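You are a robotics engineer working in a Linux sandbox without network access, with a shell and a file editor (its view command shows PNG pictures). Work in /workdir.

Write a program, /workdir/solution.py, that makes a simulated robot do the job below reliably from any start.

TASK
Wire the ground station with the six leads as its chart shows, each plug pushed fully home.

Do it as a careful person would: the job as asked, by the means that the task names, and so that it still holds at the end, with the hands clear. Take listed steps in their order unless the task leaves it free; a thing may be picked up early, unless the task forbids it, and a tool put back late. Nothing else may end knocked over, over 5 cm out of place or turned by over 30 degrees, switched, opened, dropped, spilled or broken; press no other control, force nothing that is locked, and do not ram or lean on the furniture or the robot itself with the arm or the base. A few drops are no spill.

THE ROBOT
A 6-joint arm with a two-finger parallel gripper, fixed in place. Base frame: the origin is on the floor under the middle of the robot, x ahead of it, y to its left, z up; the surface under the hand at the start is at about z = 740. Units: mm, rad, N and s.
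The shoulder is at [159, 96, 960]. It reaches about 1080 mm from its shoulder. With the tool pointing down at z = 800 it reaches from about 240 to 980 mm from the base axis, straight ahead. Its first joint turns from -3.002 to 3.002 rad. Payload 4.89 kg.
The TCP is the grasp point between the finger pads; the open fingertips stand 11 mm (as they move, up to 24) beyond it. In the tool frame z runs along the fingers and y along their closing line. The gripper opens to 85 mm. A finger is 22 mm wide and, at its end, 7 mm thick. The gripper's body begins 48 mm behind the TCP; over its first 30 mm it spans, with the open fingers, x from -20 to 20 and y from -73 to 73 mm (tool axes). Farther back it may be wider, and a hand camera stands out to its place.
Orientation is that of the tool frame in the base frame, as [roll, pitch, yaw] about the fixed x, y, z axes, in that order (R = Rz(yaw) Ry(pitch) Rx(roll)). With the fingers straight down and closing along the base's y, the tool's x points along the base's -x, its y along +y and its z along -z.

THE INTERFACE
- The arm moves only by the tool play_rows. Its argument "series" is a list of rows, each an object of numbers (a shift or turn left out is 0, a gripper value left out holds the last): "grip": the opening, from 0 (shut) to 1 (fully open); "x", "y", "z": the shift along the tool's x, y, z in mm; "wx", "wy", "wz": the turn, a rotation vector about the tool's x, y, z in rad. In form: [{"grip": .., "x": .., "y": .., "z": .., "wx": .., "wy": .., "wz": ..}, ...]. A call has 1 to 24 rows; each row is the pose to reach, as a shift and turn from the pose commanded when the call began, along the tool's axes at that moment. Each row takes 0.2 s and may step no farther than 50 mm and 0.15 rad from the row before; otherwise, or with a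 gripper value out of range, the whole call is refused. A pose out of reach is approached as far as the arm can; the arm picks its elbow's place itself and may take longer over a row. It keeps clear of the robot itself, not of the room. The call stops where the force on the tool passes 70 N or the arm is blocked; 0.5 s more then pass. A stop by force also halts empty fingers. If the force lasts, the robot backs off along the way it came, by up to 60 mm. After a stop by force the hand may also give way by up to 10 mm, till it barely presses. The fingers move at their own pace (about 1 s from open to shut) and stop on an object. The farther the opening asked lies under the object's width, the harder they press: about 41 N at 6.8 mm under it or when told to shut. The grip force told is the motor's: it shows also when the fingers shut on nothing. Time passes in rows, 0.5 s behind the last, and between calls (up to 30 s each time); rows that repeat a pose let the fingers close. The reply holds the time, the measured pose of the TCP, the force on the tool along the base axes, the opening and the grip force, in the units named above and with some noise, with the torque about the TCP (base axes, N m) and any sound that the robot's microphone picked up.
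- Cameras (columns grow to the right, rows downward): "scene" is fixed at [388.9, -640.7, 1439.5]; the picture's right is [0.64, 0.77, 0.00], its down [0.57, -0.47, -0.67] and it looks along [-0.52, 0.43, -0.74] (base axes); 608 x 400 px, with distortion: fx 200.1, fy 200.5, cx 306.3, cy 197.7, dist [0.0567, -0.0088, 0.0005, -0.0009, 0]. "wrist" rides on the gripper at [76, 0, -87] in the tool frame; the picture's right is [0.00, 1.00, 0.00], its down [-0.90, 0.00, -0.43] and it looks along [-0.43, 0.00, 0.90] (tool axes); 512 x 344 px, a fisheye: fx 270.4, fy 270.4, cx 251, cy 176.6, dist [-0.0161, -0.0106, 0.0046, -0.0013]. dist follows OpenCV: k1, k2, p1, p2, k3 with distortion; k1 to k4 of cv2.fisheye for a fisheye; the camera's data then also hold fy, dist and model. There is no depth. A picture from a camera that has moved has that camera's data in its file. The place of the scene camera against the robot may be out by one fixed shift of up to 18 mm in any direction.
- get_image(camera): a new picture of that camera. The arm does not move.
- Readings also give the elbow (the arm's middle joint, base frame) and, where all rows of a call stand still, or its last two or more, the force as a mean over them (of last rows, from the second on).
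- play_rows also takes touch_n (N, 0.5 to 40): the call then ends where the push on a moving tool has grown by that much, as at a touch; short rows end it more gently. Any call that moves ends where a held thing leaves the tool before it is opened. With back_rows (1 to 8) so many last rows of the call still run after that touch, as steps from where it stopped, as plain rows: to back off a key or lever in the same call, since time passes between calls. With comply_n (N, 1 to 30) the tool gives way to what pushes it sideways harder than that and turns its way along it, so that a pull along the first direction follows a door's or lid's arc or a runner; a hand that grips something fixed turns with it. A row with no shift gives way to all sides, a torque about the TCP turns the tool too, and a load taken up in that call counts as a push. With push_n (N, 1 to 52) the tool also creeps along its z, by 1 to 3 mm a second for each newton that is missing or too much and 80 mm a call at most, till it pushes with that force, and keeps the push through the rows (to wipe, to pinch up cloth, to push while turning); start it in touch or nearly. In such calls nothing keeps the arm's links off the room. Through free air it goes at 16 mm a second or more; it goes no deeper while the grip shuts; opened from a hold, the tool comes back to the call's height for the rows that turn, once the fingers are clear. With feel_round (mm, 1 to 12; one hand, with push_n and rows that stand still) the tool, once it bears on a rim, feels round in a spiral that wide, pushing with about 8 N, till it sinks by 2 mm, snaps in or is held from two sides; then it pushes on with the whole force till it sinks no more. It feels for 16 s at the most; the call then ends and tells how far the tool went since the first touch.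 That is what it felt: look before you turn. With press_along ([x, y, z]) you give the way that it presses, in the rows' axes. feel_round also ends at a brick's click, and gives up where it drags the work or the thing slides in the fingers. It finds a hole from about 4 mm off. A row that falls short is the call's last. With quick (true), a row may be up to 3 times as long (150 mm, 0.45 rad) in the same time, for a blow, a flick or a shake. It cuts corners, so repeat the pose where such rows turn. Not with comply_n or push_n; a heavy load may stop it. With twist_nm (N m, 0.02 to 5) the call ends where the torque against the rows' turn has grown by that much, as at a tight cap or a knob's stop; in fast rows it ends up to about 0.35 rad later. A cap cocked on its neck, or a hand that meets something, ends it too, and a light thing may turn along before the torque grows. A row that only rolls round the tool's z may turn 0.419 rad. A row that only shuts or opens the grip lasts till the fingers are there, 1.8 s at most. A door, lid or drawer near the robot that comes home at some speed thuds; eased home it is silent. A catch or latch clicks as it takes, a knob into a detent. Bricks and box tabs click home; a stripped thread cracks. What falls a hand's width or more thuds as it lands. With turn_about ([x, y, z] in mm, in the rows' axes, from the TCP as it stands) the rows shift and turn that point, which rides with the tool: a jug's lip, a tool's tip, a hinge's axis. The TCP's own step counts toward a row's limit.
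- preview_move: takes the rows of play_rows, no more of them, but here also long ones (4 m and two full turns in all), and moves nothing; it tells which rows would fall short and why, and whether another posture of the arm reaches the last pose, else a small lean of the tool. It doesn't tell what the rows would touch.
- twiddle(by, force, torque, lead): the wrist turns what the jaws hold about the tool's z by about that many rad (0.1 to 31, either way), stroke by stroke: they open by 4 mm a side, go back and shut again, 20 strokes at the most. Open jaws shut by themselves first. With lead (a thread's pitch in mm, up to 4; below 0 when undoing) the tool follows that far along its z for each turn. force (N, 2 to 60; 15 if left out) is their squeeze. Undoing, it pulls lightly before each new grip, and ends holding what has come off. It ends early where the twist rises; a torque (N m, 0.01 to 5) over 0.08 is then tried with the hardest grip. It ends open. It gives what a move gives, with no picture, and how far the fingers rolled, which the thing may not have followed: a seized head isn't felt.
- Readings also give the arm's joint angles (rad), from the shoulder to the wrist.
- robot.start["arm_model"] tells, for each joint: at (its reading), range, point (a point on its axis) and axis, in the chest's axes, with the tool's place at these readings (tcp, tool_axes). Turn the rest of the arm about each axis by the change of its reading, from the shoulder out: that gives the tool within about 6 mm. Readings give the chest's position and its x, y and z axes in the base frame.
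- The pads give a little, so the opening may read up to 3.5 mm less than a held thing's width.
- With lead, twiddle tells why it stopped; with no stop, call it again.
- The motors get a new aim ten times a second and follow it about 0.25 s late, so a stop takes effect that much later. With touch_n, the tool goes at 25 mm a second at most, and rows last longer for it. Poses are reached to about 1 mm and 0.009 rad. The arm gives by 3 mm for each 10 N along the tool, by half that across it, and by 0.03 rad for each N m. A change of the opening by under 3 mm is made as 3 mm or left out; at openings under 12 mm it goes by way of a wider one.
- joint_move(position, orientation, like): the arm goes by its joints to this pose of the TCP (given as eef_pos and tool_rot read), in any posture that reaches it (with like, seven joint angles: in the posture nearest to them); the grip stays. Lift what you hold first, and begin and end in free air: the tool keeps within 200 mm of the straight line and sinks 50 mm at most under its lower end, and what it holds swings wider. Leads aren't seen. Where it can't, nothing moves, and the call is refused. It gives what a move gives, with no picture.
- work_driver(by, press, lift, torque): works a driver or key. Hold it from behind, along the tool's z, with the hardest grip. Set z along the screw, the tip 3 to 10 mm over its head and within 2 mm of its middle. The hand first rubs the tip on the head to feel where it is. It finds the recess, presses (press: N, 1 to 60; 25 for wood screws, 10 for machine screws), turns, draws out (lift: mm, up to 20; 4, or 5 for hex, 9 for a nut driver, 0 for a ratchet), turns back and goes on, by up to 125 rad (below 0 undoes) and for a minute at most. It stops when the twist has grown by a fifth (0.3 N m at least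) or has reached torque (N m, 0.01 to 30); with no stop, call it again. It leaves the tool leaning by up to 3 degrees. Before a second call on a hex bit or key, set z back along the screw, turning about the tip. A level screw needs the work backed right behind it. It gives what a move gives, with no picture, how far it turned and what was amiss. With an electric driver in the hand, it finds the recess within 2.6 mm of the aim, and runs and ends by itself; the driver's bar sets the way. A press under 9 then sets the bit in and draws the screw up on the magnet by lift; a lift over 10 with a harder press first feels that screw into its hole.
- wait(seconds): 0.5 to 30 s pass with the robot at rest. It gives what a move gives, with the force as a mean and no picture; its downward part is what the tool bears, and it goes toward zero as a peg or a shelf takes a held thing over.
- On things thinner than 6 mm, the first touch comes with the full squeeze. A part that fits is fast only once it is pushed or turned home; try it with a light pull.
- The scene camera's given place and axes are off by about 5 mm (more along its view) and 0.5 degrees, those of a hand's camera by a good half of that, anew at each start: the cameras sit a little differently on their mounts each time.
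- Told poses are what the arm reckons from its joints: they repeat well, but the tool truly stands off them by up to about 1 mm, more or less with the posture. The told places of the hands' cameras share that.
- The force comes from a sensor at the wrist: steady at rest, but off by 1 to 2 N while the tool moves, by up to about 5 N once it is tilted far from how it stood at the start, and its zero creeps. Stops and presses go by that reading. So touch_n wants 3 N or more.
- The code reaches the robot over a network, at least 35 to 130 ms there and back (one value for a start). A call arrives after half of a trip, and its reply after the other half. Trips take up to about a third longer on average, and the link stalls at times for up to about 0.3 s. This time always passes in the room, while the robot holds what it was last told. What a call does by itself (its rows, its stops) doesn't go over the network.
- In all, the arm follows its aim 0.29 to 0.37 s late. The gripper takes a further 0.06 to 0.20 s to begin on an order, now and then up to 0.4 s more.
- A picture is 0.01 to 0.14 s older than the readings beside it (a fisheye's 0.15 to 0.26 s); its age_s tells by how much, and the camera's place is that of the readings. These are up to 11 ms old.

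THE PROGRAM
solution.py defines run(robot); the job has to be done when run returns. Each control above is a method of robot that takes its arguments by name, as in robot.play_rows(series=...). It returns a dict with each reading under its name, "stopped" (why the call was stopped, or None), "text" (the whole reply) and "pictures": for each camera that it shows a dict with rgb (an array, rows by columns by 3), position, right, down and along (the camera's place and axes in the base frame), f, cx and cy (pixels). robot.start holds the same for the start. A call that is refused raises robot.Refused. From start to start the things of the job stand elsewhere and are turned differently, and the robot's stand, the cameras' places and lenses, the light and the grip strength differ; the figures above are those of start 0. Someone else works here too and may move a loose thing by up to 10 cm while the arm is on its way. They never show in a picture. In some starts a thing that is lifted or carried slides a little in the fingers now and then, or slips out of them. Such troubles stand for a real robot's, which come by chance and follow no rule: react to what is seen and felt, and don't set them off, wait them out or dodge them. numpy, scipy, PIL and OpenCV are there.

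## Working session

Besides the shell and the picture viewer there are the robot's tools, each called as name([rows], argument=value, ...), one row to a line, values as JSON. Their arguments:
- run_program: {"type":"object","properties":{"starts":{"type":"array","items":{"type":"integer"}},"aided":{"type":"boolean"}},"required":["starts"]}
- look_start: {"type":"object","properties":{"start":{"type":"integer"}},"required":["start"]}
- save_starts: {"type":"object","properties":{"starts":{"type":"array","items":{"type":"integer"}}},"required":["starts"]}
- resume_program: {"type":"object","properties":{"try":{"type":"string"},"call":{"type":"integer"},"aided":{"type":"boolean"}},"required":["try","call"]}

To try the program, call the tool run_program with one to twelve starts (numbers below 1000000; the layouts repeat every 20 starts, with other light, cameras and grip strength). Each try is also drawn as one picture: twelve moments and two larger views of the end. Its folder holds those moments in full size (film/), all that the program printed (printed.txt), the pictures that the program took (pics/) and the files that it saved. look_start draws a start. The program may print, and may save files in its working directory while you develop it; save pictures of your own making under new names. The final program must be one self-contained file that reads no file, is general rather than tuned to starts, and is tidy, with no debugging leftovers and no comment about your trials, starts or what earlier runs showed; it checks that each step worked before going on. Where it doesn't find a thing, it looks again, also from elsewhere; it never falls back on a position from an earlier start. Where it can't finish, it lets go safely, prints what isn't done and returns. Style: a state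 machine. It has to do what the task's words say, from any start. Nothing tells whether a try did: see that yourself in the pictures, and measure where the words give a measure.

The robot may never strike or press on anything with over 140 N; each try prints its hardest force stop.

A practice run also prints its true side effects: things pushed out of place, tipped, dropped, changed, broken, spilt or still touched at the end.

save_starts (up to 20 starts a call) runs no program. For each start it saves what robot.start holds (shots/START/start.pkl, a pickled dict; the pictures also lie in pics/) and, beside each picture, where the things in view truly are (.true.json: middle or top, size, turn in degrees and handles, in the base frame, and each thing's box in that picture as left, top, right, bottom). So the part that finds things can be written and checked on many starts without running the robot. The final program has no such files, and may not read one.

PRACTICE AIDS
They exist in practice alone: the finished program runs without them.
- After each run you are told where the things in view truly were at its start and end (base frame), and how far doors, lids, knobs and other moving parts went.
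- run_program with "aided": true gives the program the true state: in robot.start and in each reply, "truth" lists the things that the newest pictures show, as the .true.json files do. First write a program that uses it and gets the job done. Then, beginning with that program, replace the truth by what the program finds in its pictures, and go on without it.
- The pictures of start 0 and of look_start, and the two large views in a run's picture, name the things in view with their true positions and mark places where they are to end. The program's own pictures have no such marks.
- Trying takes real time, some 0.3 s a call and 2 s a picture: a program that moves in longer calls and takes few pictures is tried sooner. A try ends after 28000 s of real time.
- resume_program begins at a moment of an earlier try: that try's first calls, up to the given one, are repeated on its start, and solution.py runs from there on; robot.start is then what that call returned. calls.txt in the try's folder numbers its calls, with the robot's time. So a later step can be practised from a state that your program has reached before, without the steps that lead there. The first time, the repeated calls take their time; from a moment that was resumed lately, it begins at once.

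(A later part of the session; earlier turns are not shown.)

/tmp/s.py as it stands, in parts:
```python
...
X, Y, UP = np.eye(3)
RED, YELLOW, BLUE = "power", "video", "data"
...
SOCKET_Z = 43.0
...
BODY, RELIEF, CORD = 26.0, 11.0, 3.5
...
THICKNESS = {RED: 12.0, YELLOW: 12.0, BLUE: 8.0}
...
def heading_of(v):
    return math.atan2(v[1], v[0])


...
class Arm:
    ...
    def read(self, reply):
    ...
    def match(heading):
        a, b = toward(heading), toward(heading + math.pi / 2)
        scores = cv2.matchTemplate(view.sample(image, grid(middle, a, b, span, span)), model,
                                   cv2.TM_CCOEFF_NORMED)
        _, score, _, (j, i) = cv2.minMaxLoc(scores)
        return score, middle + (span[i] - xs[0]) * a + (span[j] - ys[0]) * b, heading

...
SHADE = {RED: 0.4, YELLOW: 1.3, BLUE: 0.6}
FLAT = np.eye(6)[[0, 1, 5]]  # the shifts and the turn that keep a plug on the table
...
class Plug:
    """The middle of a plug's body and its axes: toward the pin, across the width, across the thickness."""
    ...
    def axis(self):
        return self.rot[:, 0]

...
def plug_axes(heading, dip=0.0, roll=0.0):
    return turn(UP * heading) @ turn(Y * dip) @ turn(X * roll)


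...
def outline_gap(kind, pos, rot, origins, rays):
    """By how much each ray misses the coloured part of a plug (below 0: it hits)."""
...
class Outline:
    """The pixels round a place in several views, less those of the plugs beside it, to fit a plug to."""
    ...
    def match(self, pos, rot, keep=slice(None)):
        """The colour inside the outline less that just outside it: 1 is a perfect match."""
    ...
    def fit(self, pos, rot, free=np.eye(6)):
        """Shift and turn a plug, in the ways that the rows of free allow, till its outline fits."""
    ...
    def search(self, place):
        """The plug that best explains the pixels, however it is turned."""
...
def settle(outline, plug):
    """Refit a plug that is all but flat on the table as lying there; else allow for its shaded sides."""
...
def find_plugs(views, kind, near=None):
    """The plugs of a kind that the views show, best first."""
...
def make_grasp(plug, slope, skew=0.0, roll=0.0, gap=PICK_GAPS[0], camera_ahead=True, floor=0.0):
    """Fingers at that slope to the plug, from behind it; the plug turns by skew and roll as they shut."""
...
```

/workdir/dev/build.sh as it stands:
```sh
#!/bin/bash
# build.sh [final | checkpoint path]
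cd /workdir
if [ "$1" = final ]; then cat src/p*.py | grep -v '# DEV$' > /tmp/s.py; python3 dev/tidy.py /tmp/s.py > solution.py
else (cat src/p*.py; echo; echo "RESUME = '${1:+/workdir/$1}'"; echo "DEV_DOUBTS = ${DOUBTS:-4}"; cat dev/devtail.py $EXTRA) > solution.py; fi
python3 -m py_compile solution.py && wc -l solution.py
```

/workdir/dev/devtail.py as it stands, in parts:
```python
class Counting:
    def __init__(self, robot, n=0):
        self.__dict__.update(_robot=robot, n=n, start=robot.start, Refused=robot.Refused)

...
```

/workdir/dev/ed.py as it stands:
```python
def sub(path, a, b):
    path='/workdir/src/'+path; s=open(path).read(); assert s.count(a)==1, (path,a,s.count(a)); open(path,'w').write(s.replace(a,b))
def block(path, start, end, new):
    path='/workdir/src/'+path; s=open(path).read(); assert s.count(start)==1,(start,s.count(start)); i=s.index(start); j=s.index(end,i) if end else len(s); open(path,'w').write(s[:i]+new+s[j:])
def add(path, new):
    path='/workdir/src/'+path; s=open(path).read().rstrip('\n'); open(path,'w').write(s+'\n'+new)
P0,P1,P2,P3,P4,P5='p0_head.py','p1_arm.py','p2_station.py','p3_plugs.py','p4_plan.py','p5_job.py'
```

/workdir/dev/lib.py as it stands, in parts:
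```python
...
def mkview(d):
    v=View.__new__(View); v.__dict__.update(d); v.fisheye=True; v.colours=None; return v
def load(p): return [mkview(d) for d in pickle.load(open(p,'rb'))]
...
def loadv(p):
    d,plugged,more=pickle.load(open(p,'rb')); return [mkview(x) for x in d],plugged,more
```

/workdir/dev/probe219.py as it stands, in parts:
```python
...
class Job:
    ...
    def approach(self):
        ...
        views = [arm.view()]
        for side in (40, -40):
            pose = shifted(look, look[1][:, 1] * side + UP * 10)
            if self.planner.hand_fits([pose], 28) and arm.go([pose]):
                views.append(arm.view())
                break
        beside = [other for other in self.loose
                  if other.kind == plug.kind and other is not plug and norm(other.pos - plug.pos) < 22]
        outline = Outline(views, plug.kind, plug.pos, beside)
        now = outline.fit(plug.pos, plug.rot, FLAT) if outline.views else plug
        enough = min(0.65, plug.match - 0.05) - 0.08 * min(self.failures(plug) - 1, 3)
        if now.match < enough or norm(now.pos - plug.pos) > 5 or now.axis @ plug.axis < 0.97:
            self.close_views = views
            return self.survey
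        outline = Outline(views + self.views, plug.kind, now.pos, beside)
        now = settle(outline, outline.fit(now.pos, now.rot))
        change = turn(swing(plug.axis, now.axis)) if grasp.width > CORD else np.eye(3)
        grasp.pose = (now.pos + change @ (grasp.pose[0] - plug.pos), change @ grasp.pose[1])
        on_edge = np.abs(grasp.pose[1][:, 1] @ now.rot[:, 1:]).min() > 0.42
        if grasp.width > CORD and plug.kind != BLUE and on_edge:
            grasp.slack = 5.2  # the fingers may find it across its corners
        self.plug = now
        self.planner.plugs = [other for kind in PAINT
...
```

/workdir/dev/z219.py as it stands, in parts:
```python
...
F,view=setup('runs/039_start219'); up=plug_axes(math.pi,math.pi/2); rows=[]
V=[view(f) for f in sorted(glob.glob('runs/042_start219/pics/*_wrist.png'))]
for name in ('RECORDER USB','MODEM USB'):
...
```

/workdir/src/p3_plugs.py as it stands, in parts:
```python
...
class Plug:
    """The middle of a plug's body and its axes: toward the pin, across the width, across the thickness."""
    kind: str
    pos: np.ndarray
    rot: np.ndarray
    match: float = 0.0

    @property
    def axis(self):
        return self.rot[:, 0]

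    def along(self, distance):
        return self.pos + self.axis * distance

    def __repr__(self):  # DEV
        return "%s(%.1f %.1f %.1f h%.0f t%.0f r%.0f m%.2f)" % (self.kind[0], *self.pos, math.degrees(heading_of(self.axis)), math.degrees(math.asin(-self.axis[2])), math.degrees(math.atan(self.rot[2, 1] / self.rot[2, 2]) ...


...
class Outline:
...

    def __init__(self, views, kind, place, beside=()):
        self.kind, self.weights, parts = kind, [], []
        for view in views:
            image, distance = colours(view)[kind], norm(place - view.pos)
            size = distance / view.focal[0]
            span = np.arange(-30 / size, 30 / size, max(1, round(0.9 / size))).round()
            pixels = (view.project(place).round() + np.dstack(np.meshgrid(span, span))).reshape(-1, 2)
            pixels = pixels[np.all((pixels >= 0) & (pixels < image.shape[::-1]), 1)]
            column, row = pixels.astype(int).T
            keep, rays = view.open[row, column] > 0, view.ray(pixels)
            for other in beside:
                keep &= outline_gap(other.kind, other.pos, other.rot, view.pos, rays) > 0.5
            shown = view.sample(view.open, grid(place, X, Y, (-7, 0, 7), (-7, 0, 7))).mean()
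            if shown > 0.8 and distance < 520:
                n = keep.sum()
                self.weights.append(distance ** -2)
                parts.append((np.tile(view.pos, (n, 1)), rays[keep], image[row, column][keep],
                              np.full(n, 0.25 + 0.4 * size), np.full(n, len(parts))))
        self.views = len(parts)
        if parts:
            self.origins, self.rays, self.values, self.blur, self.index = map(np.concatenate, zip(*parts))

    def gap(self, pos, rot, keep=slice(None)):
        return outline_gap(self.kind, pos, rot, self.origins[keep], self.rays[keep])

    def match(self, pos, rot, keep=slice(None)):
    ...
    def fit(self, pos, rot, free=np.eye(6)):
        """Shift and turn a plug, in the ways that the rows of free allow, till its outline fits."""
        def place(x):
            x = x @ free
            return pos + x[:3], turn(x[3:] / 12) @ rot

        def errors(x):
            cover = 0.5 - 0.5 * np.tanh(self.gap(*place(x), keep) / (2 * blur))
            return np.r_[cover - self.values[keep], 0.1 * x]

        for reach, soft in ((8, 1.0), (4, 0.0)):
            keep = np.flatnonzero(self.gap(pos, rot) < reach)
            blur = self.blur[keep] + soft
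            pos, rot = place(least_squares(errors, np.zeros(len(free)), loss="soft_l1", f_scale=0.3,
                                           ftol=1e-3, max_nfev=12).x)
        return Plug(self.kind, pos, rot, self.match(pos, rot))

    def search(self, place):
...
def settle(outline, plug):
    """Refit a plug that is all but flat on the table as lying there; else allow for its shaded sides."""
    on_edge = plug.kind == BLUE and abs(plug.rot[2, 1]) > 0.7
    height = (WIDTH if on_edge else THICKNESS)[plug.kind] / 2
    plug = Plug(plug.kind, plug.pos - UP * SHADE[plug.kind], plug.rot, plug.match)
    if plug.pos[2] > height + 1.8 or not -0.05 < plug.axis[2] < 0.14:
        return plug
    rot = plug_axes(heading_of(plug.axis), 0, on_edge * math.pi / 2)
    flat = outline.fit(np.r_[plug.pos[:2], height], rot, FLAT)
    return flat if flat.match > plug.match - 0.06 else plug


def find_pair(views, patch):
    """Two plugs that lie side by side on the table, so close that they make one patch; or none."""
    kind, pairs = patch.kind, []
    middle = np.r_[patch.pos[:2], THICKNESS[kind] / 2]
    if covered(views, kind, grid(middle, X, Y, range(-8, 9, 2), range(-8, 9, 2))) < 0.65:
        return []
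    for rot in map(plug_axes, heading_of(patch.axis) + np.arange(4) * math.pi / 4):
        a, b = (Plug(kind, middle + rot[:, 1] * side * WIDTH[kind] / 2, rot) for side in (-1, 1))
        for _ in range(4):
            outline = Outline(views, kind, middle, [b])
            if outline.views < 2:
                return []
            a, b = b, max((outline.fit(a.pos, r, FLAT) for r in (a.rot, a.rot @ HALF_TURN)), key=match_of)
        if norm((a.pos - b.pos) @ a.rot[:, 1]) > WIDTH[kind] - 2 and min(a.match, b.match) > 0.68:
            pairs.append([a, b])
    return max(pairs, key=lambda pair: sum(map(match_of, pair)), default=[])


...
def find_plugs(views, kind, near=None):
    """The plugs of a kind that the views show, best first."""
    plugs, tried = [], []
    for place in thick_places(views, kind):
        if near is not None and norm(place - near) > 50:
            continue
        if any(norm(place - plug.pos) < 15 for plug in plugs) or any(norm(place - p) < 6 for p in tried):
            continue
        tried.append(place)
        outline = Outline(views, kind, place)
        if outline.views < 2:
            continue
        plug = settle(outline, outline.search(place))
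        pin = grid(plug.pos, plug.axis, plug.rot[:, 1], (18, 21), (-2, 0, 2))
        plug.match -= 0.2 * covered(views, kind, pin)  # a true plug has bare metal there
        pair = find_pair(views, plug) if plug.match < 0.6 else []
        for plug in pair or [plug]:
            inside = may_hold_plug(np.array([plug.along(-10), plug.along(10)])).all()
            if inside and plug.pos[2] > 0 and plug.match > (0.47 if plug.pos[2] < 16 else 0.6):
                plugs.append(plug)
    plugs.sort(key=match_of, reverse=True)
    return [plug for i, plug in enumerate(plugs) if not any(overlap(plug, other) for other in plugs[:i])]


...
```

View /workdir/view/a.png

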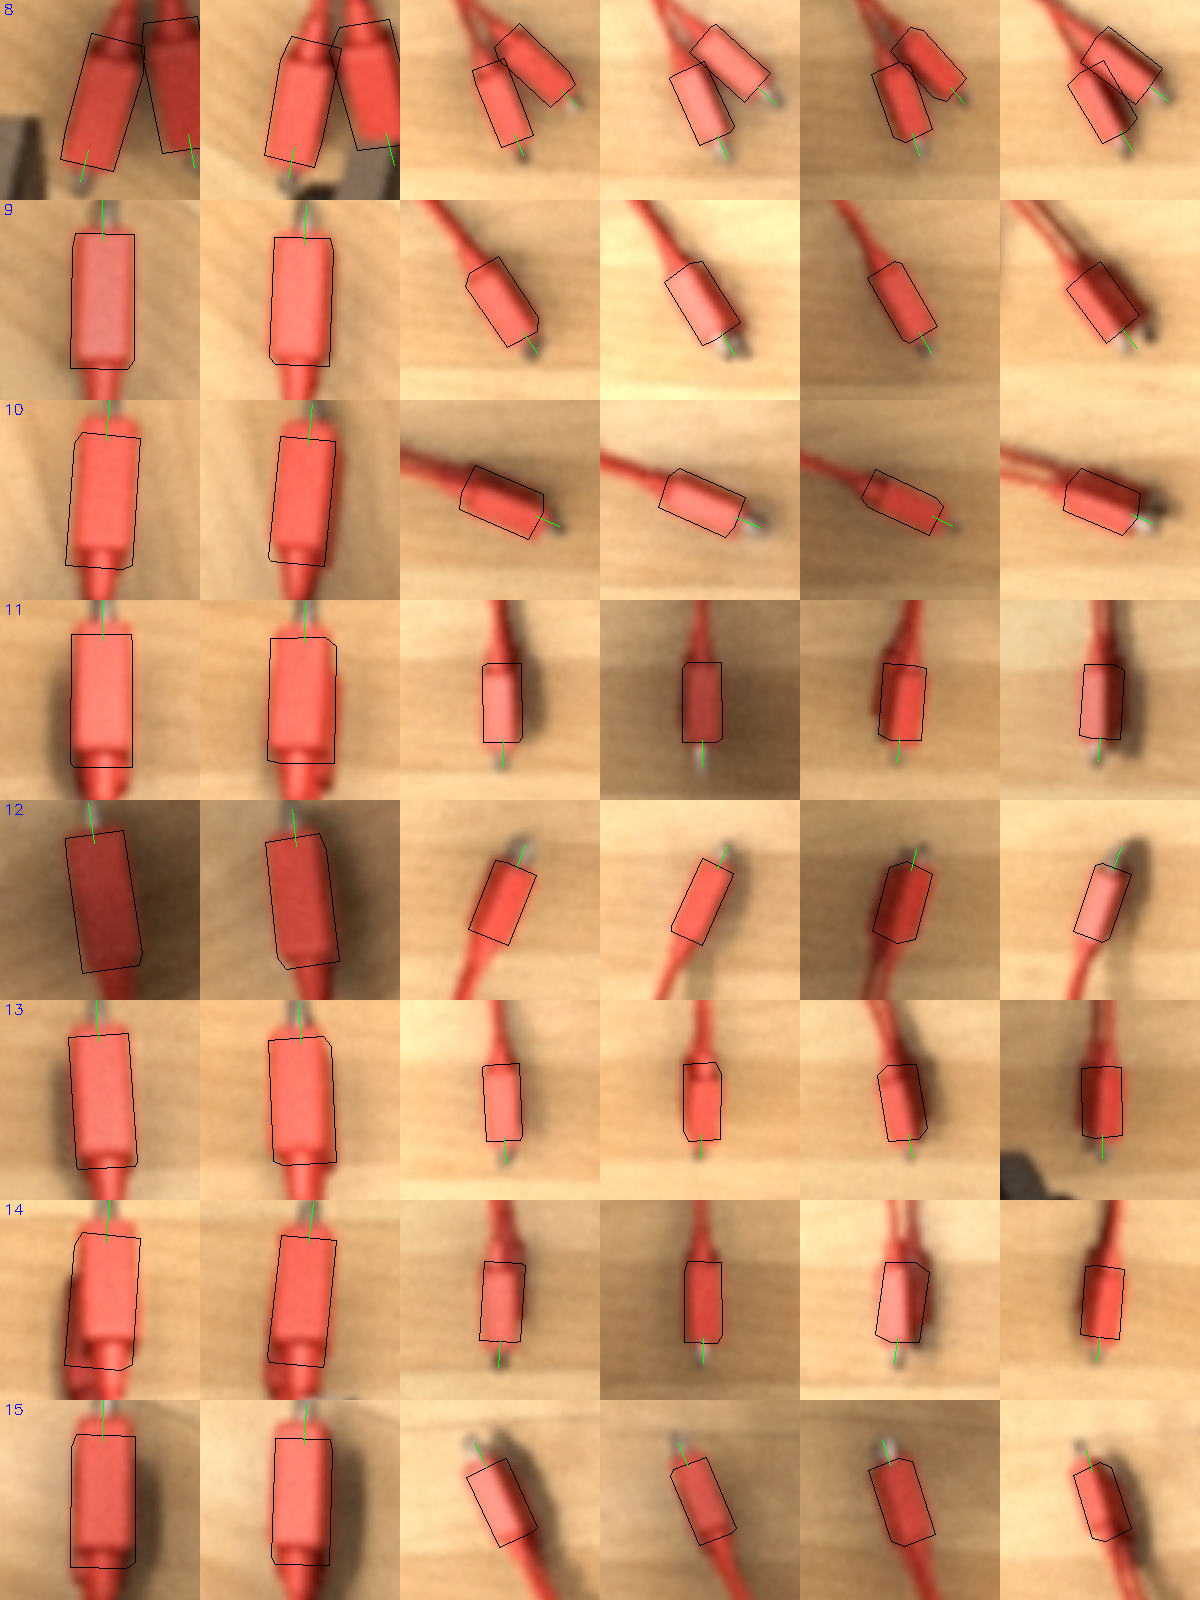

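```bash
cd /workdir && cat src/p4_plan.py | grep -v '# DEV$'
```

```text
# ---------------------------------------------------------------- planning

FIXTURES = [  # boxes (low corner, high corner) that the hand keeps out of
    ((-900, -1500, -100), (900, 900, 0)),                                  # table
    ((-38, -572, 0), (52, 38, 7)),                                         # board
    ((UNIT_FRONT, UNITS[-1][0], 0), (UNIT_BACK, UNITS[0][1], SOCKET_Z)),   # units
    ((40, -128, 0), (78, 10, 120)),                                        # aerials
    ((35, -560, 0), (72, -438, 118)),                                      # screen
    ((80, -540, 0), (400, 10, 100)),                                       # chart
    ((105, -540, 0), (400, 10, 200)),
    ((135, -540, 0), (400, 10, 300)),
    ((330, -1500, 0), (900, 900, 900)),                                    # wall
]
PICK_GAPS, RELEASE_GAP = (16.0, 8.0), 9.0  # how much wider than the plug the fingers open
TRAVEL_Z = 280.0  # above the loops of the leads
HANG_Z = 560.0    # a lead that is held this high hangs free, and any that lay across it has slid off
TRAIL = 40.0      # its free plug comes down this far to the side of the hand
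LIFT = 35.0


@functools.cache
def hand_points(opening):
    """Points of the hand in the tool frame, each with the room that it needs."""
    points = []
    for near, far in itertools.pairwise(np.array(hand_sections(opening))):
        for z, x, inner, outer in np.linspace(near, far, 4, endpoint=False):
            room = 0.5 + min(5, 0.12 * (FINGER_END - z))
            points += [(x * a, y * b, z, room) for a in (-1, 0, 1) for b in (-1, 1)
                       for y in np.linspace(inner, outer, 2 if z > -15 else 4)]
    points += [(0, 0, z, 46) for z in range(-110, -220, -25)]
    points += [(0, 0, -242, 66), (82, 0, -100, 30), (55, 0, -112, 16)]
    points += [(-48, y, z, 14) for y in (-12, 12) for z in (-82, -108)]
    return np.array(points)


def clearance(points, room, boxes):
    low, high = boxes[:, 0, None], boxes[:, 1, None]
    outside = np.maximum(low - points, points - high)
    return (np.linalg.norm(outside.clip(0), axis=-1) + outside.max(-1).clip(None, 0)).min(0) - room


@dataclass
class Grasp:
    """A pose of the tool, the plug as it then sits in the tool frame, and the opening on it and before."""
    pose: tuple
    held: Plug
    width: float
    opening: float
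    cost: float
    slack: float = 1.5

    def explains(self, opening):
        return self.width - 2.5 < opening < self.width + self.slack


@dataclass
class Plan:
    """How a plug is taken and carried: to a socket, with the tool turned by lean, or to a free spot."""
    grasp: Grasp
    cost: float
    lean: float = None
    landing: np.ndarray = None  # where the lead's free plug comes to lie
    others: list = None         # the plugs of the other leads
    spot: Plug = None


def tool_for(held, pos, rot):
    """The tool's pose that puts the held plug at pos, turned by rot."""
    tool = rot @ held.rot.T
    return pos - tool @ held.pos, tool


def over_socket(held, name, lean, height):
    """The tool's pose, pointing toward the heading lean, with the pin at that height over the socket."""
    upright = plug_axes(lean + math.pi, math.pi / 2)
    return tool_for(held, seat_of(name) + UP * (height + PIN[held.kind]), upright)


def approach_of(pose):
    """The way in to a grasp: a pose to look from, one just over the plug, and the grasp."""
    return [shifted(pose, UP * 20 - pose[1][:, 2] * 80), shifted(pose, UP * 12 - pose[1][:, 2] * 10), pose]


def withdrawal(pose):
    """The way out from a seated plug: back along the fingers, then toward the front."""
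    first = shifted(pose, UP * 8 - pose[1][:, 2] * 40)
    return [first, shifted(first, UP * 15 - X * 40)]


def make_grasp(plug, slope, skew=0.0, roll=0.0, gap=PICK_GAPS[0], camera_ahead=True, floor=0.0):
    """Fingers at that slope to the plug, from behind it; the plug turns by skew and roll as they shut."""
    dip = math.asin(np.clip(-plug.axis[2], -1, 1))
    rot = plug_axes(heading_of(plug.axis), dip) @ turn(UP * skew) @ turn(X * roll)
    on_edge = plug.kind == BLUE and abs(plug.rot[:, 1] @ rot[:, 2]) > 0.6
    width, height = (THICKNESS[BLUE], WIDTH[BLUE]) if on_edge else (WIDTH[plug.kind], THICKNESS[plug.kind])
    tool = rot @ turn(Y * (slope - math.pi / 2)) @ np.diag([1.0, -1, -1])
    side = 1 if slope < math.pi / 2 else -1
    back = side * min(2.5 + 2 * FINGER_HALF * math.sin(slope) - BODY / 2, 11)
    corner = tool @ [-side * FINGER_HALF, 0, FINGER_END]  # the fingertips' lowest
    pos = plug.pos - rot[:, 0] * back - rot[:, 2] * max(height / 2, 6) - corner
    lowest = (pos[2] + tool[2, 2] * FINGER_END - abs(tool[2, 0]) * FINGER_HALF
              - abs(tool[2, 1]) * ((width + gap) / 2 + 7))
    pos = pos + rot[:, 2] * max(0, floor + 1 - lowest) / max(rot[2, 2], 0.5)
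    depth = (plug.pos - pos - corner) @ rot[:, 2]
    if not camera_ahead:
        tool = tool @ HALF_TURN
    held = Plug(plug.kind, (plug.pos - pos) @ tool, tool.T @ rot)
    return Grasp((pos, tool), held, width, width + gap, 0.7 * max(0, 4 - depth) + 20 * (depth < -2.5))


class Planner:
    """Chooses grasps and paths that keep the hand and wrist clear of the station."""

    def __init__(self, arm, plugged, views, plugs):
        self.arm, self.kin, self.views, self.plugs = arm, arm.kin, views, plugs
        standing = [socket_at(name) + [(-7, -8, 0), (7, 8, BODY + RELIEF)] for name in plugged]
        self.boxes = np.array(FIXTURES + standing, float)

    def hand_fits(self, poses, opening):
        hand = hand_points(opening)
        return all(clearance(hand[:, :3] @ rot.T + pos, hand[:, 3], self.boxes).min() >= 0
                   for pos, rot in poses)

    def arm_fits(self, poses):
        """Whether the joints can follow the poses, with the wrist clear."""
        q = self.kin.solve(*poses[0])
        for pose in poses:
            q = q if q is None else self.kin.follow(q, *pose)
            if not self.kin.allows(q) or clearance(self.kin.forward(q)[2][3:5], 62, self.boxes).min() < 0:
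                return False
        return True

    def clear_path(self, corners, opening):
        """The poses through the corners if the hand and wrist stay clear on them, else None."""
        path = self.kin.through(corners, 25)
        return path if path and self.hand_fits(path[2::2], opening) and self.arm_fits(path[::2]) else None

    def allows(self, grasp, corners):
        """Whether the plug can be fetched and carried through the corners, as the robot itself judges too."""
        way_in = approach_of(grasp.pose)
        path = self.clear_path([grasp.pose] + corners, grasp.width)
        if path is None or not self.arm_fits(way_in + path[:4]):
            return False
        travel = self.kin.through([self.arm.aim] + self.arm.overhead(way_in[0]))
        return travel is not None and self.arm.reaches(travel[::6] + way_in * 3 + path[::2] + path[-1:])

    def clutter(self, points):
        """How much of these points on the table is covered by leads."""
        return sum(covered(self.views, kind, points) for kind in PAINT)

    def cords_beside(self, middle, heading, half_length, width, opening):
        """How much of the table is covered by leads where the fingertips come down and shut."""
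        side = np.arange(width / 2 + 3, opening / 2 + 9, 1.5)
        return self.clutter(grid(np.r_[middle[:2], CORD / 2], toward(heading), toward(heading + math.pi / 2),
                                 np.arange(-half_length, half_length + 1, 2.0), np.r_[-side, side]))

    def meets_plug(self, grasp, plug):
        """Whether the fingers would meet another plug as they come down or shut."""
        pos, rot = grasp.pose
        points = np.array([(x, side * y, FINGER_END - up)
                           for up in range(0, 21, 5) for x in np.linspace(-FINGER_HALF, FINGER_HALF, 5)
                           for y in np.linspace(grasp.width / 2 + 1, grasp.opening / 2 + 7 + up / 5, 5)
                           for side in (-1, 1)]) @ rot.T + pos
        for other in self.plugs:
            if other.match > 0.55 and 8 < norm(other.pos - plug.pos) and norm(other.pos - pos) < 80:
                half = np.array([BODY, WIDTH[other.kind], THICKNESS[other.kind]]) / 2
                core = (-half[0] - RELIEF, -3, -3), (half[0] + PIN[other.kind], 3, 3)
                boxes = np.array([(-half, half), core])
                if clearance((points - other.pos) @ other.rot, 0.5, boxes).min() < 0:
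                    return True
        return False

    def grasps(self, plug, slopes, sides, chance):
        """The grasps with room for the hand, about the best first. Chance varies them from try to try."""
        @functools.cache
        def clutter(skew, from_front, gap):
            heading = heading_of(plug.axis) + skew
            middle = plug.pos + toward(heading) * (7 if from_front else -7)
            return self.cords_beside(middle, heading, 8, WIDTH[plug.kind], WIDTH[plug.kind] + gap)

        options = [(abs(slope - slopes[0]) * 4 + abs(skew) * 5 + abs(roll) * 7 + (PICK_GAPS[0] - gap) / 5
                    + 12 * clutter(skew, slope > math.pi / 2, gap) + chance(), slope, skew, roll, gap, ahead)
                   for slope in slopes for skew in (0, 0.07, -0.07, 0.15, -0.15, 0.3, -0.3)
                   for roll in (0, 0.15, -0.15, 0.35, -0.35) for gap in PICK_GAPS for ahead in sides]
        for cost, slope, skew, roll, gap, ahead in sorted(options):
            over_cords = clutter(skew, slope > math.pi / 2, gap) > 0.04
            for floor in (CORD - 0.7, 7, SOCKET_Z) if over_cords else (0, CORD, 7, SOCKET_Z):
                grasp = make_grasp(plug, slope, skew, roll, gap, ahead, floor)
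                if grasp.cost < 20 and self.hand_fits(approach_of(grasp.pose)[::-1], grasp.opening):
                    if not self.meets_plug(grasp, plug) and self.arm_fits(approach_of(grasp.pose)):
                        grasp.cost += cost
                        yield grasp
                    break

    def cord_grasps(self, plug, chance):
        """The grasps on the cord behind a plug, with the fingers straight down."""
        *_, (paths, _) = follow_cord(self.views, plug, 130)
        for i in range(2, len(paths[0]) - 2):
            heading = heading_of(paths[0, i - 2] - paths[0, i + 2])
            points = [paths[0, i] + toward(heading + math.pi / 2) * shift for shift in (0, 2, -2, 4, -4)]
            costs = [5 + i / 5 + k / 5 + 30 * self.cords_beside(point, heading, 11, CORD + 3, CORD + 9)
                     for k, point in enumerate(points)]
            cost, point = min(costs), points[np.argmin(costs)]
            pos = np.r_[point[:2], max(point[2] - 9, 0.7) + FINGER_END]
            for tool in (tool_frame(heading, 0), tool_frame(heading + math.pi, 0)):
                held = Plug(plug.kind, (plug.pos - pos) @ tool, tool.T @ plug_axes(heading_of(plug.axis)))
                grasp = Grasp((pos, tool), held, CORD, CORD + 10, cost + chance(), slack=4)
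                way_in = approach_of(grasp.pose)
                if (self.hand_fits(way_in, grasp.opening) and not self.meets_plug(grasp, plug)
                        and self.arm_fits(way_in)):
                    yield grasp

    def leans(self, grasp, name):
        """The headings, best first, from which the hand can push the plug into the socket and get away."""
        if grasp.held.kind != BLUE:
            leans = (0, 0.2, -0.2, 0.4, -0.4, 0.7, -0.7)
        elif grasp.width == WIDTH[BLUE]:
            leans = (0,)
        else:
            leans = np.array([-1, 1]) * way_along(name) * math.pi / 2
        for lean in leans:
            down = [over_socket(grasp.held, name, lean, height) for height in (12, -PIN[grasp.held.kind])]
            down += withdrawal(down[-1])
            if self.hand_fits(down, grasp.width + RELEASE_GAP) and self.arm_fits(down):
                yield lean

    def way_to_socket(self, held, name, lean):
        """The last corners of every carry: in from the front, which pushes the loops of other leads back."""
        hover = over_socket(held, name, lean, 12)
        return [shifted(hover, UP * 14 - X * 55), hover]

    def landing(self, name, others):
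        """Where the free plug of a hanging lead should come down, clear of those plugs, and the cost."""
        lines = np.array([other.along(d) for other in others for d in range(20, -180, -20)] + [UP * 999])

        def cost(place):
            crowding = np.exp(-(np.linalg.norm(lines - place, axis=1) / 45) ** 2).sum()
            return crowding + ((place[1] - middle) / 70) ** 2 + max(0, place[1] + 80) / 10
        middle = SOCKETS[name][0] - TRAIL * way_along(name)
        best = min((np.array([-135, middle + shift, 6]) for shift in range(-100, 101, 10)), key=cost)
        return best, cost(best)

    def hangs(self, start, name, landing):
        """Ways to lift a whole lead till it hangs, and to let it down with its free plug at the landing."""
        way = way_along(name)
        y = landing[1] + TRAIL * way
        for x, tilt, z in ((-180, 0.6, HANG_Z), (-165, 0.35, HANG_Z), (-135, 0.2, HANG_Z - 50)):
            top = np.array([np.clip(start[0][0], -190, x + 15), min(start[0][1], -40), z])
            rot = tool_frame(self.kin.bearing(np.array([x, y, 0])), tilt)
            yield [self.kin.raised(start, top), (np.array([x, y, z]), rot @ turn(UP * 1.6 * way)),
                   (np.array([x + 15, y, 210]), rot @ turn(UP * 1.2 * way))]

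    def swings(self, start, name, lean):
        """Ways to turn the free plug of a lead upright, within the reach of its cord."""
        y = (start[0][1] + SOCKETS[name][0]) / 2
        for x, tilt in ((-125, 0.5), (-100, 0.25)):
            yield [(np.array([x, y, 115]), tool_frame(lean * 0.7, tilt))]

    def ways(self, held, start, name, lean, landing):
        """The ways to carry a plug from start to its socket; without a landing, its other end is in."""
        for way in self.swings(start, name, lean) if landing is None else self.hangs(start, name, landing):
            yield way + self.way_to_socket(held, name, lean)

    def direct(self, plug, name, anchored, chance):
        """The plan to take a plug to its socket at one go, or None. anchored: its other end is in."""
        others = [other for other in self.plugs if other is not plug]
        alike = [other for other in others if other.kind == plug.kind]
        partner = None if anchored else cord_of(self.views, plug, alike)[0]
        others = [other for other in others if other is not partner]
        landing, crowding = (None, 0) if anchored else self.landing(name, others)
        slopes, tried = np.radians([54, 49, 58, 44, 38, 32]), 0
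        for grasp in itertools.islice(self.grasps(plug, slopes, (True,), chance), 60):
            lifted = shifted(grasp.pose, UP * LIFT)
            for lean in itertools.islice(self.leans(grasp, name), 2):
                for way in self.ways(grasp.held, lifted, name, lean, landing):
                    if self.allows(grasp, [lifted] + way):
                        return Plan(grasp, grasp.cost + 0.3 * lean ** 2 + crowding, lean, landing, others)
                    tried += 1
            if tried > 40:
                break
        return None

    def spots(self, plug, anchor):
        """Free places on the table, best first, from which a plug can be taken to a socket."""
        spots, headings = [], np.arange(-8, 8) * math.pi / 8
        for x, dy, heading in itertools.product((-110, -145, -180), range(-120, 121, 30), headings):
            y = np.clip((plug.pos if anchor is None else anchor)[1] + dy, -640, -30)
            spot = Plug(plug.kind, np.array([x, y, THICKNESS[plug.kind] / 2]), plug_axes(heading))
            cost = norm(spot.pos - plug.pos) / 80 + abs(wrap(heading - heading_of(plug.axis)))
            if anchor is not None:
                away = (spot.pos - anchor) * (1, 1, 0)
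                cost += abs(norm(away) - 190) / 25 + 2.5 * abs(wrap(heading - heading_of(away)))
            if norm(spot.pos - plug.pos) > 30 or spot.axis @ plug.axis < 0.8:
                spots.append((cost, spot))

        def crowding(spot):
            along, across = np.arange(-40, 30, 3.0), np.arange(-24, 25, 3.0)
            return 15 * self.clutter(grid(spot.pos * (1, 1, 0.4), spot.axis, spot.rot[:, 1], along, across))
        spots = sorted(spots, key=lambda s: s[0])[:60]
        return [spot for _, spot in sorted(spots, key=lambda s: s[0] + crowding(s[1]))]

    def way_to_spot(self, held, start, spot):
        """Corners from start over to where the held plug lies just above the spot."""
        pos, rot = tool_for(held, spot.pos, spot.rot)
        lowest = pos[2] + rot[2, 2] * FINGER_END - abs(rot[2, 0]) * FINGER_HALF
        end = (pos + UP * max(1.5, 2 - lowest), rot)
        return [shifted(start, UP * LIFT), shifted(end, UP * max(LIFT, start[0][2] - end[0][2])), end]

    def restage(self, plug, anchor, chance, failures):
        """The plan to lay a plug where it is easier to take, or None. After failures, its cord is taken."""
        slopes = np.radians([80, 65, 52, 100, 115, 130, 40])
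        grasps = list(itertools.islice(self.grasps(plug, slopes, (True, False), chance), 8))
        for grasp in grasps:
            grasp.cost += 2 * failures + 20 * max(0, 0.65 - plug.match)
        grasps += sorted(self.cord_grasps(plug, chance), key=lambda grasp: grasp.cost)[:4]
        grasps.sort(key=lambda grasp: grasp.cost)
        for spot in self.spots(plug, anchor)[:25 * bool(grasps)]:
            again = make_grasp(spot, 0.9)
            lifted = shifted(again.pose, UP * LIFT)
            if self.hand_fits(approach_of(again.pose), 30) and self.allows(again, [lifted]):
                for grasp in grasps:
                    if self.allows(grasp, self.way_to_spot(grasp.held, grasp.pose, spot)):
                        return Plan(grasp, grasp.cost + 8, spot=spot)
        return None
```

```bash
cd /workdir && python3 - <<'EOF'
exec(open('/workdir/dev/ed.py').read())
sub(P3,"""    match: float = 0.0

    @property""","""    match: float = 0.0
    stacked: bool = False  # whether it lies right on top of another plug

    @property""")
sub(P3,'''    def __init__(self, views, kind, place, beside=()):
        self.kind, self.weights, parts = kind, [], []''','''    def __init__(self, views, kind, place, beside=(), stacked=False):
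        self.kind, self.stacked, self.weights, parts = kind, stacked, [], []''')
sub(P3,'''        return outline_gap(self.kind, pos, rot, self.origins[keep], self.rays[keep])
''','''        places = [pos, pos - UP * THICKNESS[self.kind]] if self.stacked else [pos]
        return np.min([outline_gap(self.kind, p, rot, self.origins[keep], self.rays[keep]) for p in places], 0)
''')
sub(P3,"        return Plug(self.kind, pos, rot, self.match(pos, rot))\n","        return Plug(self.kind, pos, rot, self.match(pos, rot), self.stacked)\n")
sub(P3,"    plug = Plug(plug.kind, plug.pos - UP * SHADE[plug.kind], plug.rot, plug.match)\n","    plug = replace(plug, pos=plug.pos - UP * SHADE[plug.kind])\n")
EOF
cat > dev/st2.py <<'EOF'
import os; os.environ['OMP_NUM_THREADS']='1'; os.environ['OPENBLAS_NUM_THREADS']='1'
exec(open('/workdir/dev/lib.py').read())
cv2.setNumThreads(1)
import multiprocessing as mp
def both(V,p):
    o=Outline(V,p.kind,p.pos,stacked=True); pos=np.r_[p.pos[:2],1.5*THICKNESS[p.kind]]
    a=o.fit(pos,plug_axes(heading_of(p.axis)),FLAT); b=o.fit(a.pos,a.rot)
    return '%s  flat %+.2f %s  free %+.2f %s'%(p,a.match-p.match,a,b.match-p.match,b)
def one(f):
    V,pl,_=loadv(f); out=[]
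    for k in (RED,YELLOW,BLUE):
        for p in find_plugs(V,k):
            if 1.0*THICKNESS[k]-3<p.pos[2]<26 and p.match>0.55 and abs(p.axis[2])<0.5: out.append(f[5:26]+' '+both(V,p))
    return out
if __name__=='__main__':
    K=pickle.load(open('dev/f306.pkl','rb'))
    for k in range(9,16):
        V=[mkview(d) for d in K[k][0]]; p=find_plugs(V,RED,np.array([-120,-360,14.]) if 0 else None); p=[q for q in p if q.pos[0]<-80][0]
        print(k,both(V,p)); print('     near',both(V+[mkview(d) for d in K[k][1]],p))
    Fs=sorted(glob.glob('runs/02[589]_*/v*')+glob.glob('runs/03*/v*')); Fs=[f for f in Fs if len(pickle.load(open(f,'rb'))[0])>=6]; print(len(Fs)); Fs=Fs[::max(1,len(Fs)//130)]
    with mp.Pool(2) as pool:
        for r in pool.imap(one,Fs):
            for l in r: print(l,flush=True)
EOF
timeout 570 python3 dev/st2.py > /tmp/st2.txt 2>&1; cut -c1-200 /tmp/st2.txt | head -70; cat dev/mkck.py; cat dev/devtail.py
```

```text
9 p(-110.1 -419.4 14.5 h33 t-5 r5 m0.78)  flat +0.06 p(-109.7 -419.4 18.0 h32 t-0 r0 m0.84)  free +0.06 p(-109.9 -419.4 18.7 h33 t-3 r3 m0.84)
     near p(-110.1 -419.4 14.5 h33 t-5 r5 m0.78)  flat +0.06 p(-109.8 -419.4 18.0 h32 t-0 r0 m0.84)  free +0.07 p(-110.0 -419.4 18.9 h33 t-3 r8 m0.85)
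10 p(-111.5 -337.0 15.4 h67 t-4 r9 m0.79)  flat +0.07 p(-110.7 -336.6 18.0 h66 t-0 r0 m0.86)  free +0.09 p(-111.0 -336.6 19.4 h67 t-4 r-12 m0.88)
     near p(-111.5 -337.0 15.4 h67 t-4 r9 m0.79)  flat +0.13 p(-110.3 -335.4 18.0 h67 t-0 r0 m0.92)  free +0.13 p(-110.3 -335.5 19.0 h67 t-3 r-2 m0.91)
11 p(-111.7 -304.0 14.9 h-1 t-16 r-3 m0.74)  flat +0.13 p(-111.9 -304.2 18.0 h-1 t-0 r0 m0.87)  free +0.14 p(-111.8 -304.3 18.8 h-1 t-6 r-7 m0.88)
     near p(-111.7 -304.0 14.9 h-1 t-16 r-3 m0.74)  flat +0.17 p(-111.4 -304.1 18.0 h-1 t-0 r0 m0.91)  free +0.17 p(-111.6 -304.2 19.0 h-1 t-6 r-5 m0.91)
12 p(-108.0 -366.6 18.1 h156 t24 r2 m0.78)  flat -0.08 p(-106.7 -366.7 18.0 h156 t-0 r0 m0.70)  free +0.11 p(-107.1 -366.9 22.4 h156 t20 r4 m0.88)
     near p(-108.0 -366.6 18.1 h156 t24 r2 m0.78)  flat +0.05 p(-108.2 -366.3 18.0 h156 t-0 r0 m0.83)  free +0.15 p(-108.2 -366.2 22.1 h156 t19 r6 m0.93)
13 p(-112.2 -333.9 14.3 h3 t-10 r0 m0.76)  flat +0.12 p(-112.1 -333.8 18.0 h3 t-0 r0 m0.88)  free +0.13 p(-112.2 -333.9 18.5 h3 t-3 r-1 m0.89)
     near p(-112.2 -333.9 14.3 h3 t-10 r0 m0.76)  flat +0.16 p(-111.7 -333.6 18.0 h3 t-0 r0 m0.92)  free +0.17 p(-112.0 -333.6 18.8 h3 t-3 r5 m0.93)
14 p(-109.3 -367.7 14.4 h-4 t-21 r10 m0.71)  flat +0.08 p(-110.0 -367.7 18.0 h-1 t-0 r0 m0.80)  free +0.10 p(-109.8 -367.5 18.6 h1 t-6 r17 m0.81)
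     near p(-109.3 -367.7 14.4 h-4 t-21 r10 m0.71)  flat +0.13 p(-109.2 -367.8 18.0 h-2 t-0 r0 m0.84)  free +0.15 p(-109.6 -367.6 19.0 h-0 t-6 r17 m0.86)
15 p(-143.1 -302.4 14.4 h-158 t7 r8 m0.69)  flat +0.12 p(-143.7 -302.6 18.0 h-159 t-0 r0 m0.82)  free +0.14 p(-143.5 -302.7 18.8 h-158 t4 r19 m0.83)
     near p(-143.1 -302.4 14.4 h-158 t7 r8 m0.69)  flat +0.15 p(-144.7 -302.8 18.0 h-159 t-0 r0 m0.84)  free +0.17 p(-144.6 -302.9 18.9 h-158 t4 r10 m0.86)
854
025_start41/v019_surv p(-120.9 -456.9 11.5 h-138 t7 r45 m0.89)  flat -0.11 p(-120.6 -456.6 18.0 h-138 t-0 r0 m0.78)  free -0.10 p(-120.6 -456.7 16.6 h-138 t-1 r21 m0.79)
025_start42/v046_surv v(-79.4 -433.2 12.3 h-126 t20 r77 m0.87)  flat -0.19 v(-79.1 -432.4 18.0 h-131 t-0 r0 m0.68)  free -0.13 v(-78.5 -432.6 15.6 h-126 t19 r21 m0.75)
025_start42/v046_surv v(-92.6 -413.3 10.9 h-124 t11 r77 m0.81)  flat -0.07 v(-92.3 -413.6 18.0 h-124 t-0 r0 m0.74)  free -0.04 v(-92.6 -413.4 19.6 h-124 t-1 r19 m0.77)
025_start45/v014_surv d(-112.0 -143.2 9.5 h-35 t-6 r38 m0.92)  flat -0.10 d(-111.7 -143.3 12.0 h-35 t-0 r0 m0.83)  free -0.06 d(-111.9 -143.1 13.7 h-34 t-1 r-40 m0.86)
025_start47/v005_surv d(-114.8 -110.8 13.1 h-154 t17 r81 m0.90)  flat -0.38 d(-112.8 -110.8 12.0 h-151 t-0 r0 m0.52)  free -0.12 d(-114.4 -110.7 16.2 h-154 t20 r83 m0.79)
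025_start48/v045_surv v(-96.9 -477.5 12.0 h-134 t18 r58 m0.88)  flat -0.14 v(-96.7 -477.7 18.0 h-136 t-0 r0 m0.74)  free -0.06 v(-96.5 -477.5 18.5 h-133 t13 r25 m0.83)
025_start49/v069_surv p(-44.9 -274.4 10.2 h-108 t2 r-2 m0.90)  flat -0.22 p(-45.2 -274.4 18.0 h-105 t-0 r0 m0.69)  free -0.16 p(-44.5 -273.8 16.1 h-113 t-19 r36 m0.74)
025_start49/v069_surv v(-140.9 -352.2 11.5 h166 t22 r-7 m0.94)  flat -0.17 v(-140.4 -352.2 18.0 h166 t-0 r0 m0.77)  free -0.12 v(-140.3 -352.3 17.1 h166 t21 r-12 m0.82)
025_start49/v069_surv d(-143.2 -116.9 8.0 h-132 t-0 r90 m0.84)  flat -0.21 d(-143.2 -117.6 12.0 h-130 t-0 r0 m0.63)  free -0.02 d(-144.2 -117.8 14.0 h-132 t-7 r82 m0.82)
025_start50/v005_surv d(-115.5 -46.9 7.8 h149 t10 r5 m0.93)  flat -0.09 d(-115.6 -46.7 12.0 h150 t-0 r0 m0.84)  free -0.04 d(-115.6 -46.8 12.2 h149 t8 r37 m0.89)
028_start52/v005_surv d(-143.7 -103.5 6.9 h-167 t5 r4 m0.92)  flat -0.12 d(-143.6 -103.5 12.0 h-168 t-0 r0 m0.80)  free -0.05 d(-143.5 -103.4 11.0 h-167 t1 r45 m0.87)
028_start66/v013_surv p(-117.6 -460.1 9.1 h-148 t9 r24 m0.89)  flat -0.13 p(-117.5 -460.4 18.0 h-147 t-0 r0 m0.76)  free -0.10 p(-117.3 -460.1 15.2 h-148 t-2 r22 m0.79)
029_start54/v013_surv p(-81.0 -459.0 9.5 h-124 t22 r3 m0.88)  flat -0.18 p(-81.4 -459.0 18.0 h-127 t-0 r0 m0.71)  free -0.16 p(-80.7 -458.8 14.5 h-124 t14 r23 m0.72)
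029_start56/v008_surv d(-146.4 -120.6 7.7 h-147 t10 r-18 m0.92)  flat -0.09 d(-146.2 -120.5 12.0 h-147 t-0 r0 m0.82)  free -0.06 d(-146.2 -120.4 12.3 h-147 t4 r-46 m0.85)
029_start58/v076_surv v(-100.9 -459.4 12.2 h176 t27 r32 m0.88)  flat -0.12 v(-99.9 -459.4 18.0 h177 t-0 r0 m0.76)  free -0.05 v(-100.2 -459.6 20.1 h176 t32 r-1 m0.83)
029_start62/v005_surv d(-145.7 -103.3 5.4 h-172 t9 r15 m0.94)  flat -0.13 d(-145.9 -103.4 12.0 h-171 t-0 r0 m0.81)  free -0.10 d(-145.6 -103.2 9.7 h-172 t-0 r3 m0.83)
029_start64/v045_surv v(-80.9 -466.6 13.7 h-169 t26 r3 m0.92)  flat -0.16 v(-79.6 -466.5 18.0 h-171 t-0 r0 m0.76)  free -0.06 v(-80.0 -466.6 20.5 h-169 t23 r18 m0.86)
030_start67/v018_surv p(-119.3 -461.2 9.9 h-155 t18 r-3 m0.89)  flat -0.10 p(-119.5 -461.2 18.0 h-156 t-0 r0 m0.79)  free -0.09 p(-119.2 -461.4 14.8 h-155 t11 r14 m0.80)
031_start80/v007_surv d(-93.7 -99.1 8.0 h170 t-0 r90 m0.90)  flat -0.32 d(-93.3 -99.6 12.0 h173 t-0 r0 m0.58)  free -0.11 d(-92.9 -99.4 12.5 h173 t-15 r73 m0.80)
031_start80/v007_surv d(-43.8 -45.5 17.1 h59 t-18 r-32 m0.85)  flat -0.06 d(-38.7 -43.9 12.0 h55 t-0 r0 m0.79)  free -0.04 d(-41.9 -45.7 18.5 h56 t-4 r32 m0.81)
031_start80/v041_surv p(-103.9 -327.0 13.4 h129 t24 r32 m0.67)  flat -0.08 p(-103.1 -328.4 18.0 h129 t-0 r0 m0.59)  free -0.05 p(-103.0 -328.6 17.7 h129 t19 r-23 m0.62)
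031_start90/v007_surv d(-88.2 -169.4 14.4 h149 t30 r-81 m0.92)  flat -0.39 d(-85.7 -168.3 12.0 h155 t-0 r0 m0.53)  free -0.11 d(-87.7 -169.4 18.5 h147 t38 r-87 m0.81)
038_start125/v005_sur d(-141.5 -122.2 12.2 h-150 t11 r-79 m0.89)  flat -0.30 d(-140.4 -121.4 12.0 h-150 t-0 r0 m0.59)  free -0.27 d(-141.2 -122.1 16.3 h-150 t2 r7 m0.62)
# mkck.py run call unplugged... : a checkpoint for a try of the final build
exec(open('/workdir/dev/ftop.py').read().split("if __name__")[0])
run,call=sys.argv[1],int(sys.argv[2]); s=run.split('start')[1]
F,view=setup(run); v=view(F[8])
cells={n:c.cell_contents for n,c in zip(view.__code__.co_freevars,view.__closure__)}
start={k:x for k,x in pickle.load(open(f'shots/{s}/start.pkl','rb')).items() if k not in ('pictures','truth')}
d=dict(plugged={n:None for n in SOCKETS if n not in sys.argv[3:]})
pickle.dump((d,dict(frame=cells['frame'],mount=cells['mount']),start),open(f'{run}/c{call:04d}.pkl','wb'))


class Counting:
    def __init__(self, robot, n=0):
        self.__dict__.update(_robot=robot, n=n, start=robot.start, Refused=robot.Refused)

    def __getattr__(self, name):
        f = getattr(self._robot, name)
        def call(**k):
            self.__dict__["n"] += 1
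            return f(**k)
        return call


class DevJob(Job):
    def checkpoint(self):
        d = {k: v for k, v in self.__dict__.items() if k not in ("robot", "arm", "views", "close_views", "planner", "locate", "loose")}
        a = {k: v for k, v in self.arm.__dict__.items() if k not in ("robot", "reply", "kin", "truth")}
        import copyreg
        def plain(o):
            if isinstance(o, (Plug, Grasp, Plan)): return (type(o).__name__, {k: plain(v) for k, v in o.__dict__.items()}, "obj")
            if isinstance(o, list): return [plain(x) for x in o]
            if isinstance(o, dict): return {k: plain(v) for k, v in o.items()}
            return o
        start = {k: v for k, v in self.robot.start.items() if k not in ("pictures", "truth")}
        pickle.dump((plain(d), a, start), open("c%04d.pkl" % self.robot.n, "wb"))
        self.log("[call %d]" % self.robot.n)

    def survey(self):
        self.checkpoint()
        if self.doubts >= DEV_DOUBTS:
            self.log("ABORT")
            return self.finish
        return Job.survey(self)

    def restore(self, path):
        d, a, start = pickle.load(open(path, "rb"))
        def full(o):
            if isinstance(o, tuple) and len(o) == 3 and isinstance(o[2], str) and o[2] == "obj":
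                return globals()[o[0]](**{k: full(v) for k, v in o[1].items()})
            if isinstance(o, list): return [full(x) for x in o]
            if isinstance(o, dict): return {k: full(v) for k, v in o.items()}
            return o
        self.__dict__.update(full(d))
        self.arm.__dict__.update(a)
        self.arm.kin = Kinematics(start, self.arm.frame)
        self.arm.read(self.arm.reply)
        if 'aim' not in a: self.arm.aim = self.arm.pose
        self.robot.__dict__.update(start=start, n=int(path[-8:-4]))
        self.doubts = min(self.doubts, 1)
        self.locate = self.survey


def run(robot):
    if RESUME:
        import types
        reply = robot.start
        robot = Counting(robot)
        robot.__dict__["start"] = dict(pickle.load(open(RESUME, "rb"))[2], **{k: v for k, v in reply.items() if k != "arm_model"})
        job = DevJob(robot)
        job.restore(RESUME)
    else:
        job = DevJob(Counting(robot))
    job.run()
```

save_starts(starts=[306])

```text
shots/306: start.pkl, pics/000_scene.true.json, pics/000_wrist.true.json
```

```bash
cd /workdir && python3 - <<'EOF'
exec(open('/workdir/dev/ed.py').read())
sub(P3,'''def find_pair(views, patch):''','''def as_stacked(views, plug):
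    """A plug that seems to hover lies on top of another one, if the outline of the two fits better."""
    thickness = THICKNESS[plug.kind]
    if not thickness - 2 < plug.pos[2] < 2 * thickness + 2:
        return plug
    outline = Outline(views, plug.kind, plug.pos, stacked=True)
    upper = outline.fit(np.r_[plug.pos[:2], 1.5 * thickness], plug_axes(heading_of(plug.axis)), FLAT)
    upper = settle(outline, outline.fit(upper.pos, upper.rot))
    return upper if upper.match > max(0.7, plug.match + 0.03) and upper.pos[2] > 1.3 * thickness else plug


def find_pair(views, patch):''')
sub(P3,"        plug = settle(outline, outline.search(place))\n","        plug = as_stacked(views, settle(outline, outline.search(place)))\n")
sub(P4,'''            for floor in (CORD - 0.7, 7, SOCKET_Z) if over_cords else (0, CORD, 7, SOCKET_Z):
                grasp = make_grasp(plug, slope, skew, roll, gap, ahead, floor)
''','''            for floor in (CORD - 0.7, 7, SOCKET_Z) if over_cords else (0, CORD, 7, SOCKET_Z):
                grasp = make_grasp(plug, slope, skew, roll, gap, ahead, max(floor, underneath))
''')
sub(P4,'''        options = [(abs(slope - slopes[0]) * 4''','''        underneath = plug.pos[2] - THICKNESS[plug.kind] / 2 + 1 if plug.stacked else 0
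        options = [(abs(slope - slopes[0]) * 4''')
sub(P5,"Outline(views, plug.kind, plug.pos, beside)","Outline(views, plug.kind, plug.pos, beside, plug.stacked)")
sub(P5,"Outline(views + self.views, plug.kind, now.pos, beside)","Outline(views + self.views, plug.kind, now.pos, beside, plug.stacked)")
sub(P3,'''m%.2f)" % (self.kind[0], ''','''m%.2f)" % (self.kind[0] + "S" * self.stacked, ''')
EOF
grep -n get_image runs/043_start306/calls.txt | awk -F: '{print $2}' | awk '$1>515 && $1<1240 {printf "%s ",$1}'; echo; ls runs/043_start306/pics | grep wrist.png | sed 's/_wrist.png//' | sort -n | awk '$1>515 && $1<1240' | tr '\n' ' '
```

```text
528 531 534 537 540 543 546 552 555 561 568 683 686 689 692 695 698 701 706 709 715 722 757 773 799 827 850 863 866 869 872 875 878 881 887 890 896 903 919 945 961 998 1009 1012 1015 1018 1021 1024 1027 1031 1034 1040 1046 1147 1150 1153 1156 1159 1162 1165 1171 1174 1180 1187 1203 1219 1235 
535 538 541 544 547 550 553 560 564 578 581 584 587 590 593 597 603 606 612 620 738 741 744 747 750 753 756 762 765 771 778 814 830 857 886 909 923 926 929 932 935 938 941 947 950 956 964 980 1007 1023 1060 1072 1075 1078 1081 1084 1087 1090 1094 1097 1103 1109 1212 1215 1218 1221 1224 1227 1230 1236 1239 
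```

```bash
cd /workdir && python3 dev/mkck.py runs/043_start306 528 "POWER 9V" "RECEIVER 9V" "MONITOR IN" "RECORDER OUT" && python3 dev/mkck.py runs/043_start306 1009 "POWER 9V" "RECEIVER 9V" "MONITOR IN" "RECORDER OUT" && DOUBTS=6 dev/build.sh runs/043_start306/c0528.pkl
```

```text
1733 solution.py
```

resume_program(try="043_start306", call=528)

```text
start 306: the program ran to its end; ended at 1248 s after 294 calls; force stops 0; side effects: none; picture: runs/045_start306/film.png
truly, at the start (base frame, mm): power lead middle [630.0, -160.0, 743.0]; power plug middle [730.0, -218.0, 746.0], turned 49.0 degrees; power plug middle [702.0, -251.0, 746.0], turned 49.0 degrees; power lead middle [412.0, -429.0, 743.0]; power plug middle [527.0, -446.0, 746.0], turned 71.0 degrees; power plug middle [513.0, -488.0, 746.0], turned 70.0 degrees; power lead middle [388.0, -448.0, 745.0]; power plug middle [474.0, -525.0, 746.0], turned 40.0 degrees; power plug middle [439.0, -552.0, 746.0], turned 38.0 degrees; video lead middle [505.0, -278.0, 744.0]; video plug middle [597.0, -353.0, 746.0], turned 41.0 degrees; video plug middle [562.0, -380.0, 746.0], turned 39.0 degrees; video lead middle [274.0, -476.0, 743.0]; video plug middle [364.0, -553.0, 746.0], turned 39.0 degrees; video plug middle [330.0, -580.0, 746.0], turned 39.0 degrees; data lead middle [519.0, -216.0, 743.0]
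truly, at the end (base frame, mm): power lead middle [618.0, -583.0, 843.0]; power plug middle [603.0, -503.0, 797.0], turned -44.0 degrees; power plug middle [537.0, -570.0, 797.0], turned -134.0 degrees; power lead middle [645.0, -457.0, 815.0]; power plug middle [561.0, -546.0, 797.0], turned -45.0 degrees; power plug middle [748.0, -359.0, 797.0], turned 135.0 degrees; power lead middle [532.0, -647.0, 826.0]; power plug middle [513.0, -594.0, 797.0], turned 45.0 degrees; power plug middle [433.0, -675.0, 797.0], turned -136.0 degrees; video lead middle [742.0, -463.0, 856.0]; video plug middle [652.0, -456.0, 794.0], turned -134.0 degrees; video plug middle [722.0, -385.0, 795.0], turned -135.0 degrees; video lead middle [541.0, -584.0, 834.0]; video plug middle [628.0, -479.0, 795.0], turned 44.0 degrees; data lead middle [771.0, -400.0, 859.0]; data plug middle [799.0, -308.0, 797.0], turned -135.0 degrees
All six leads are plugged in.
```

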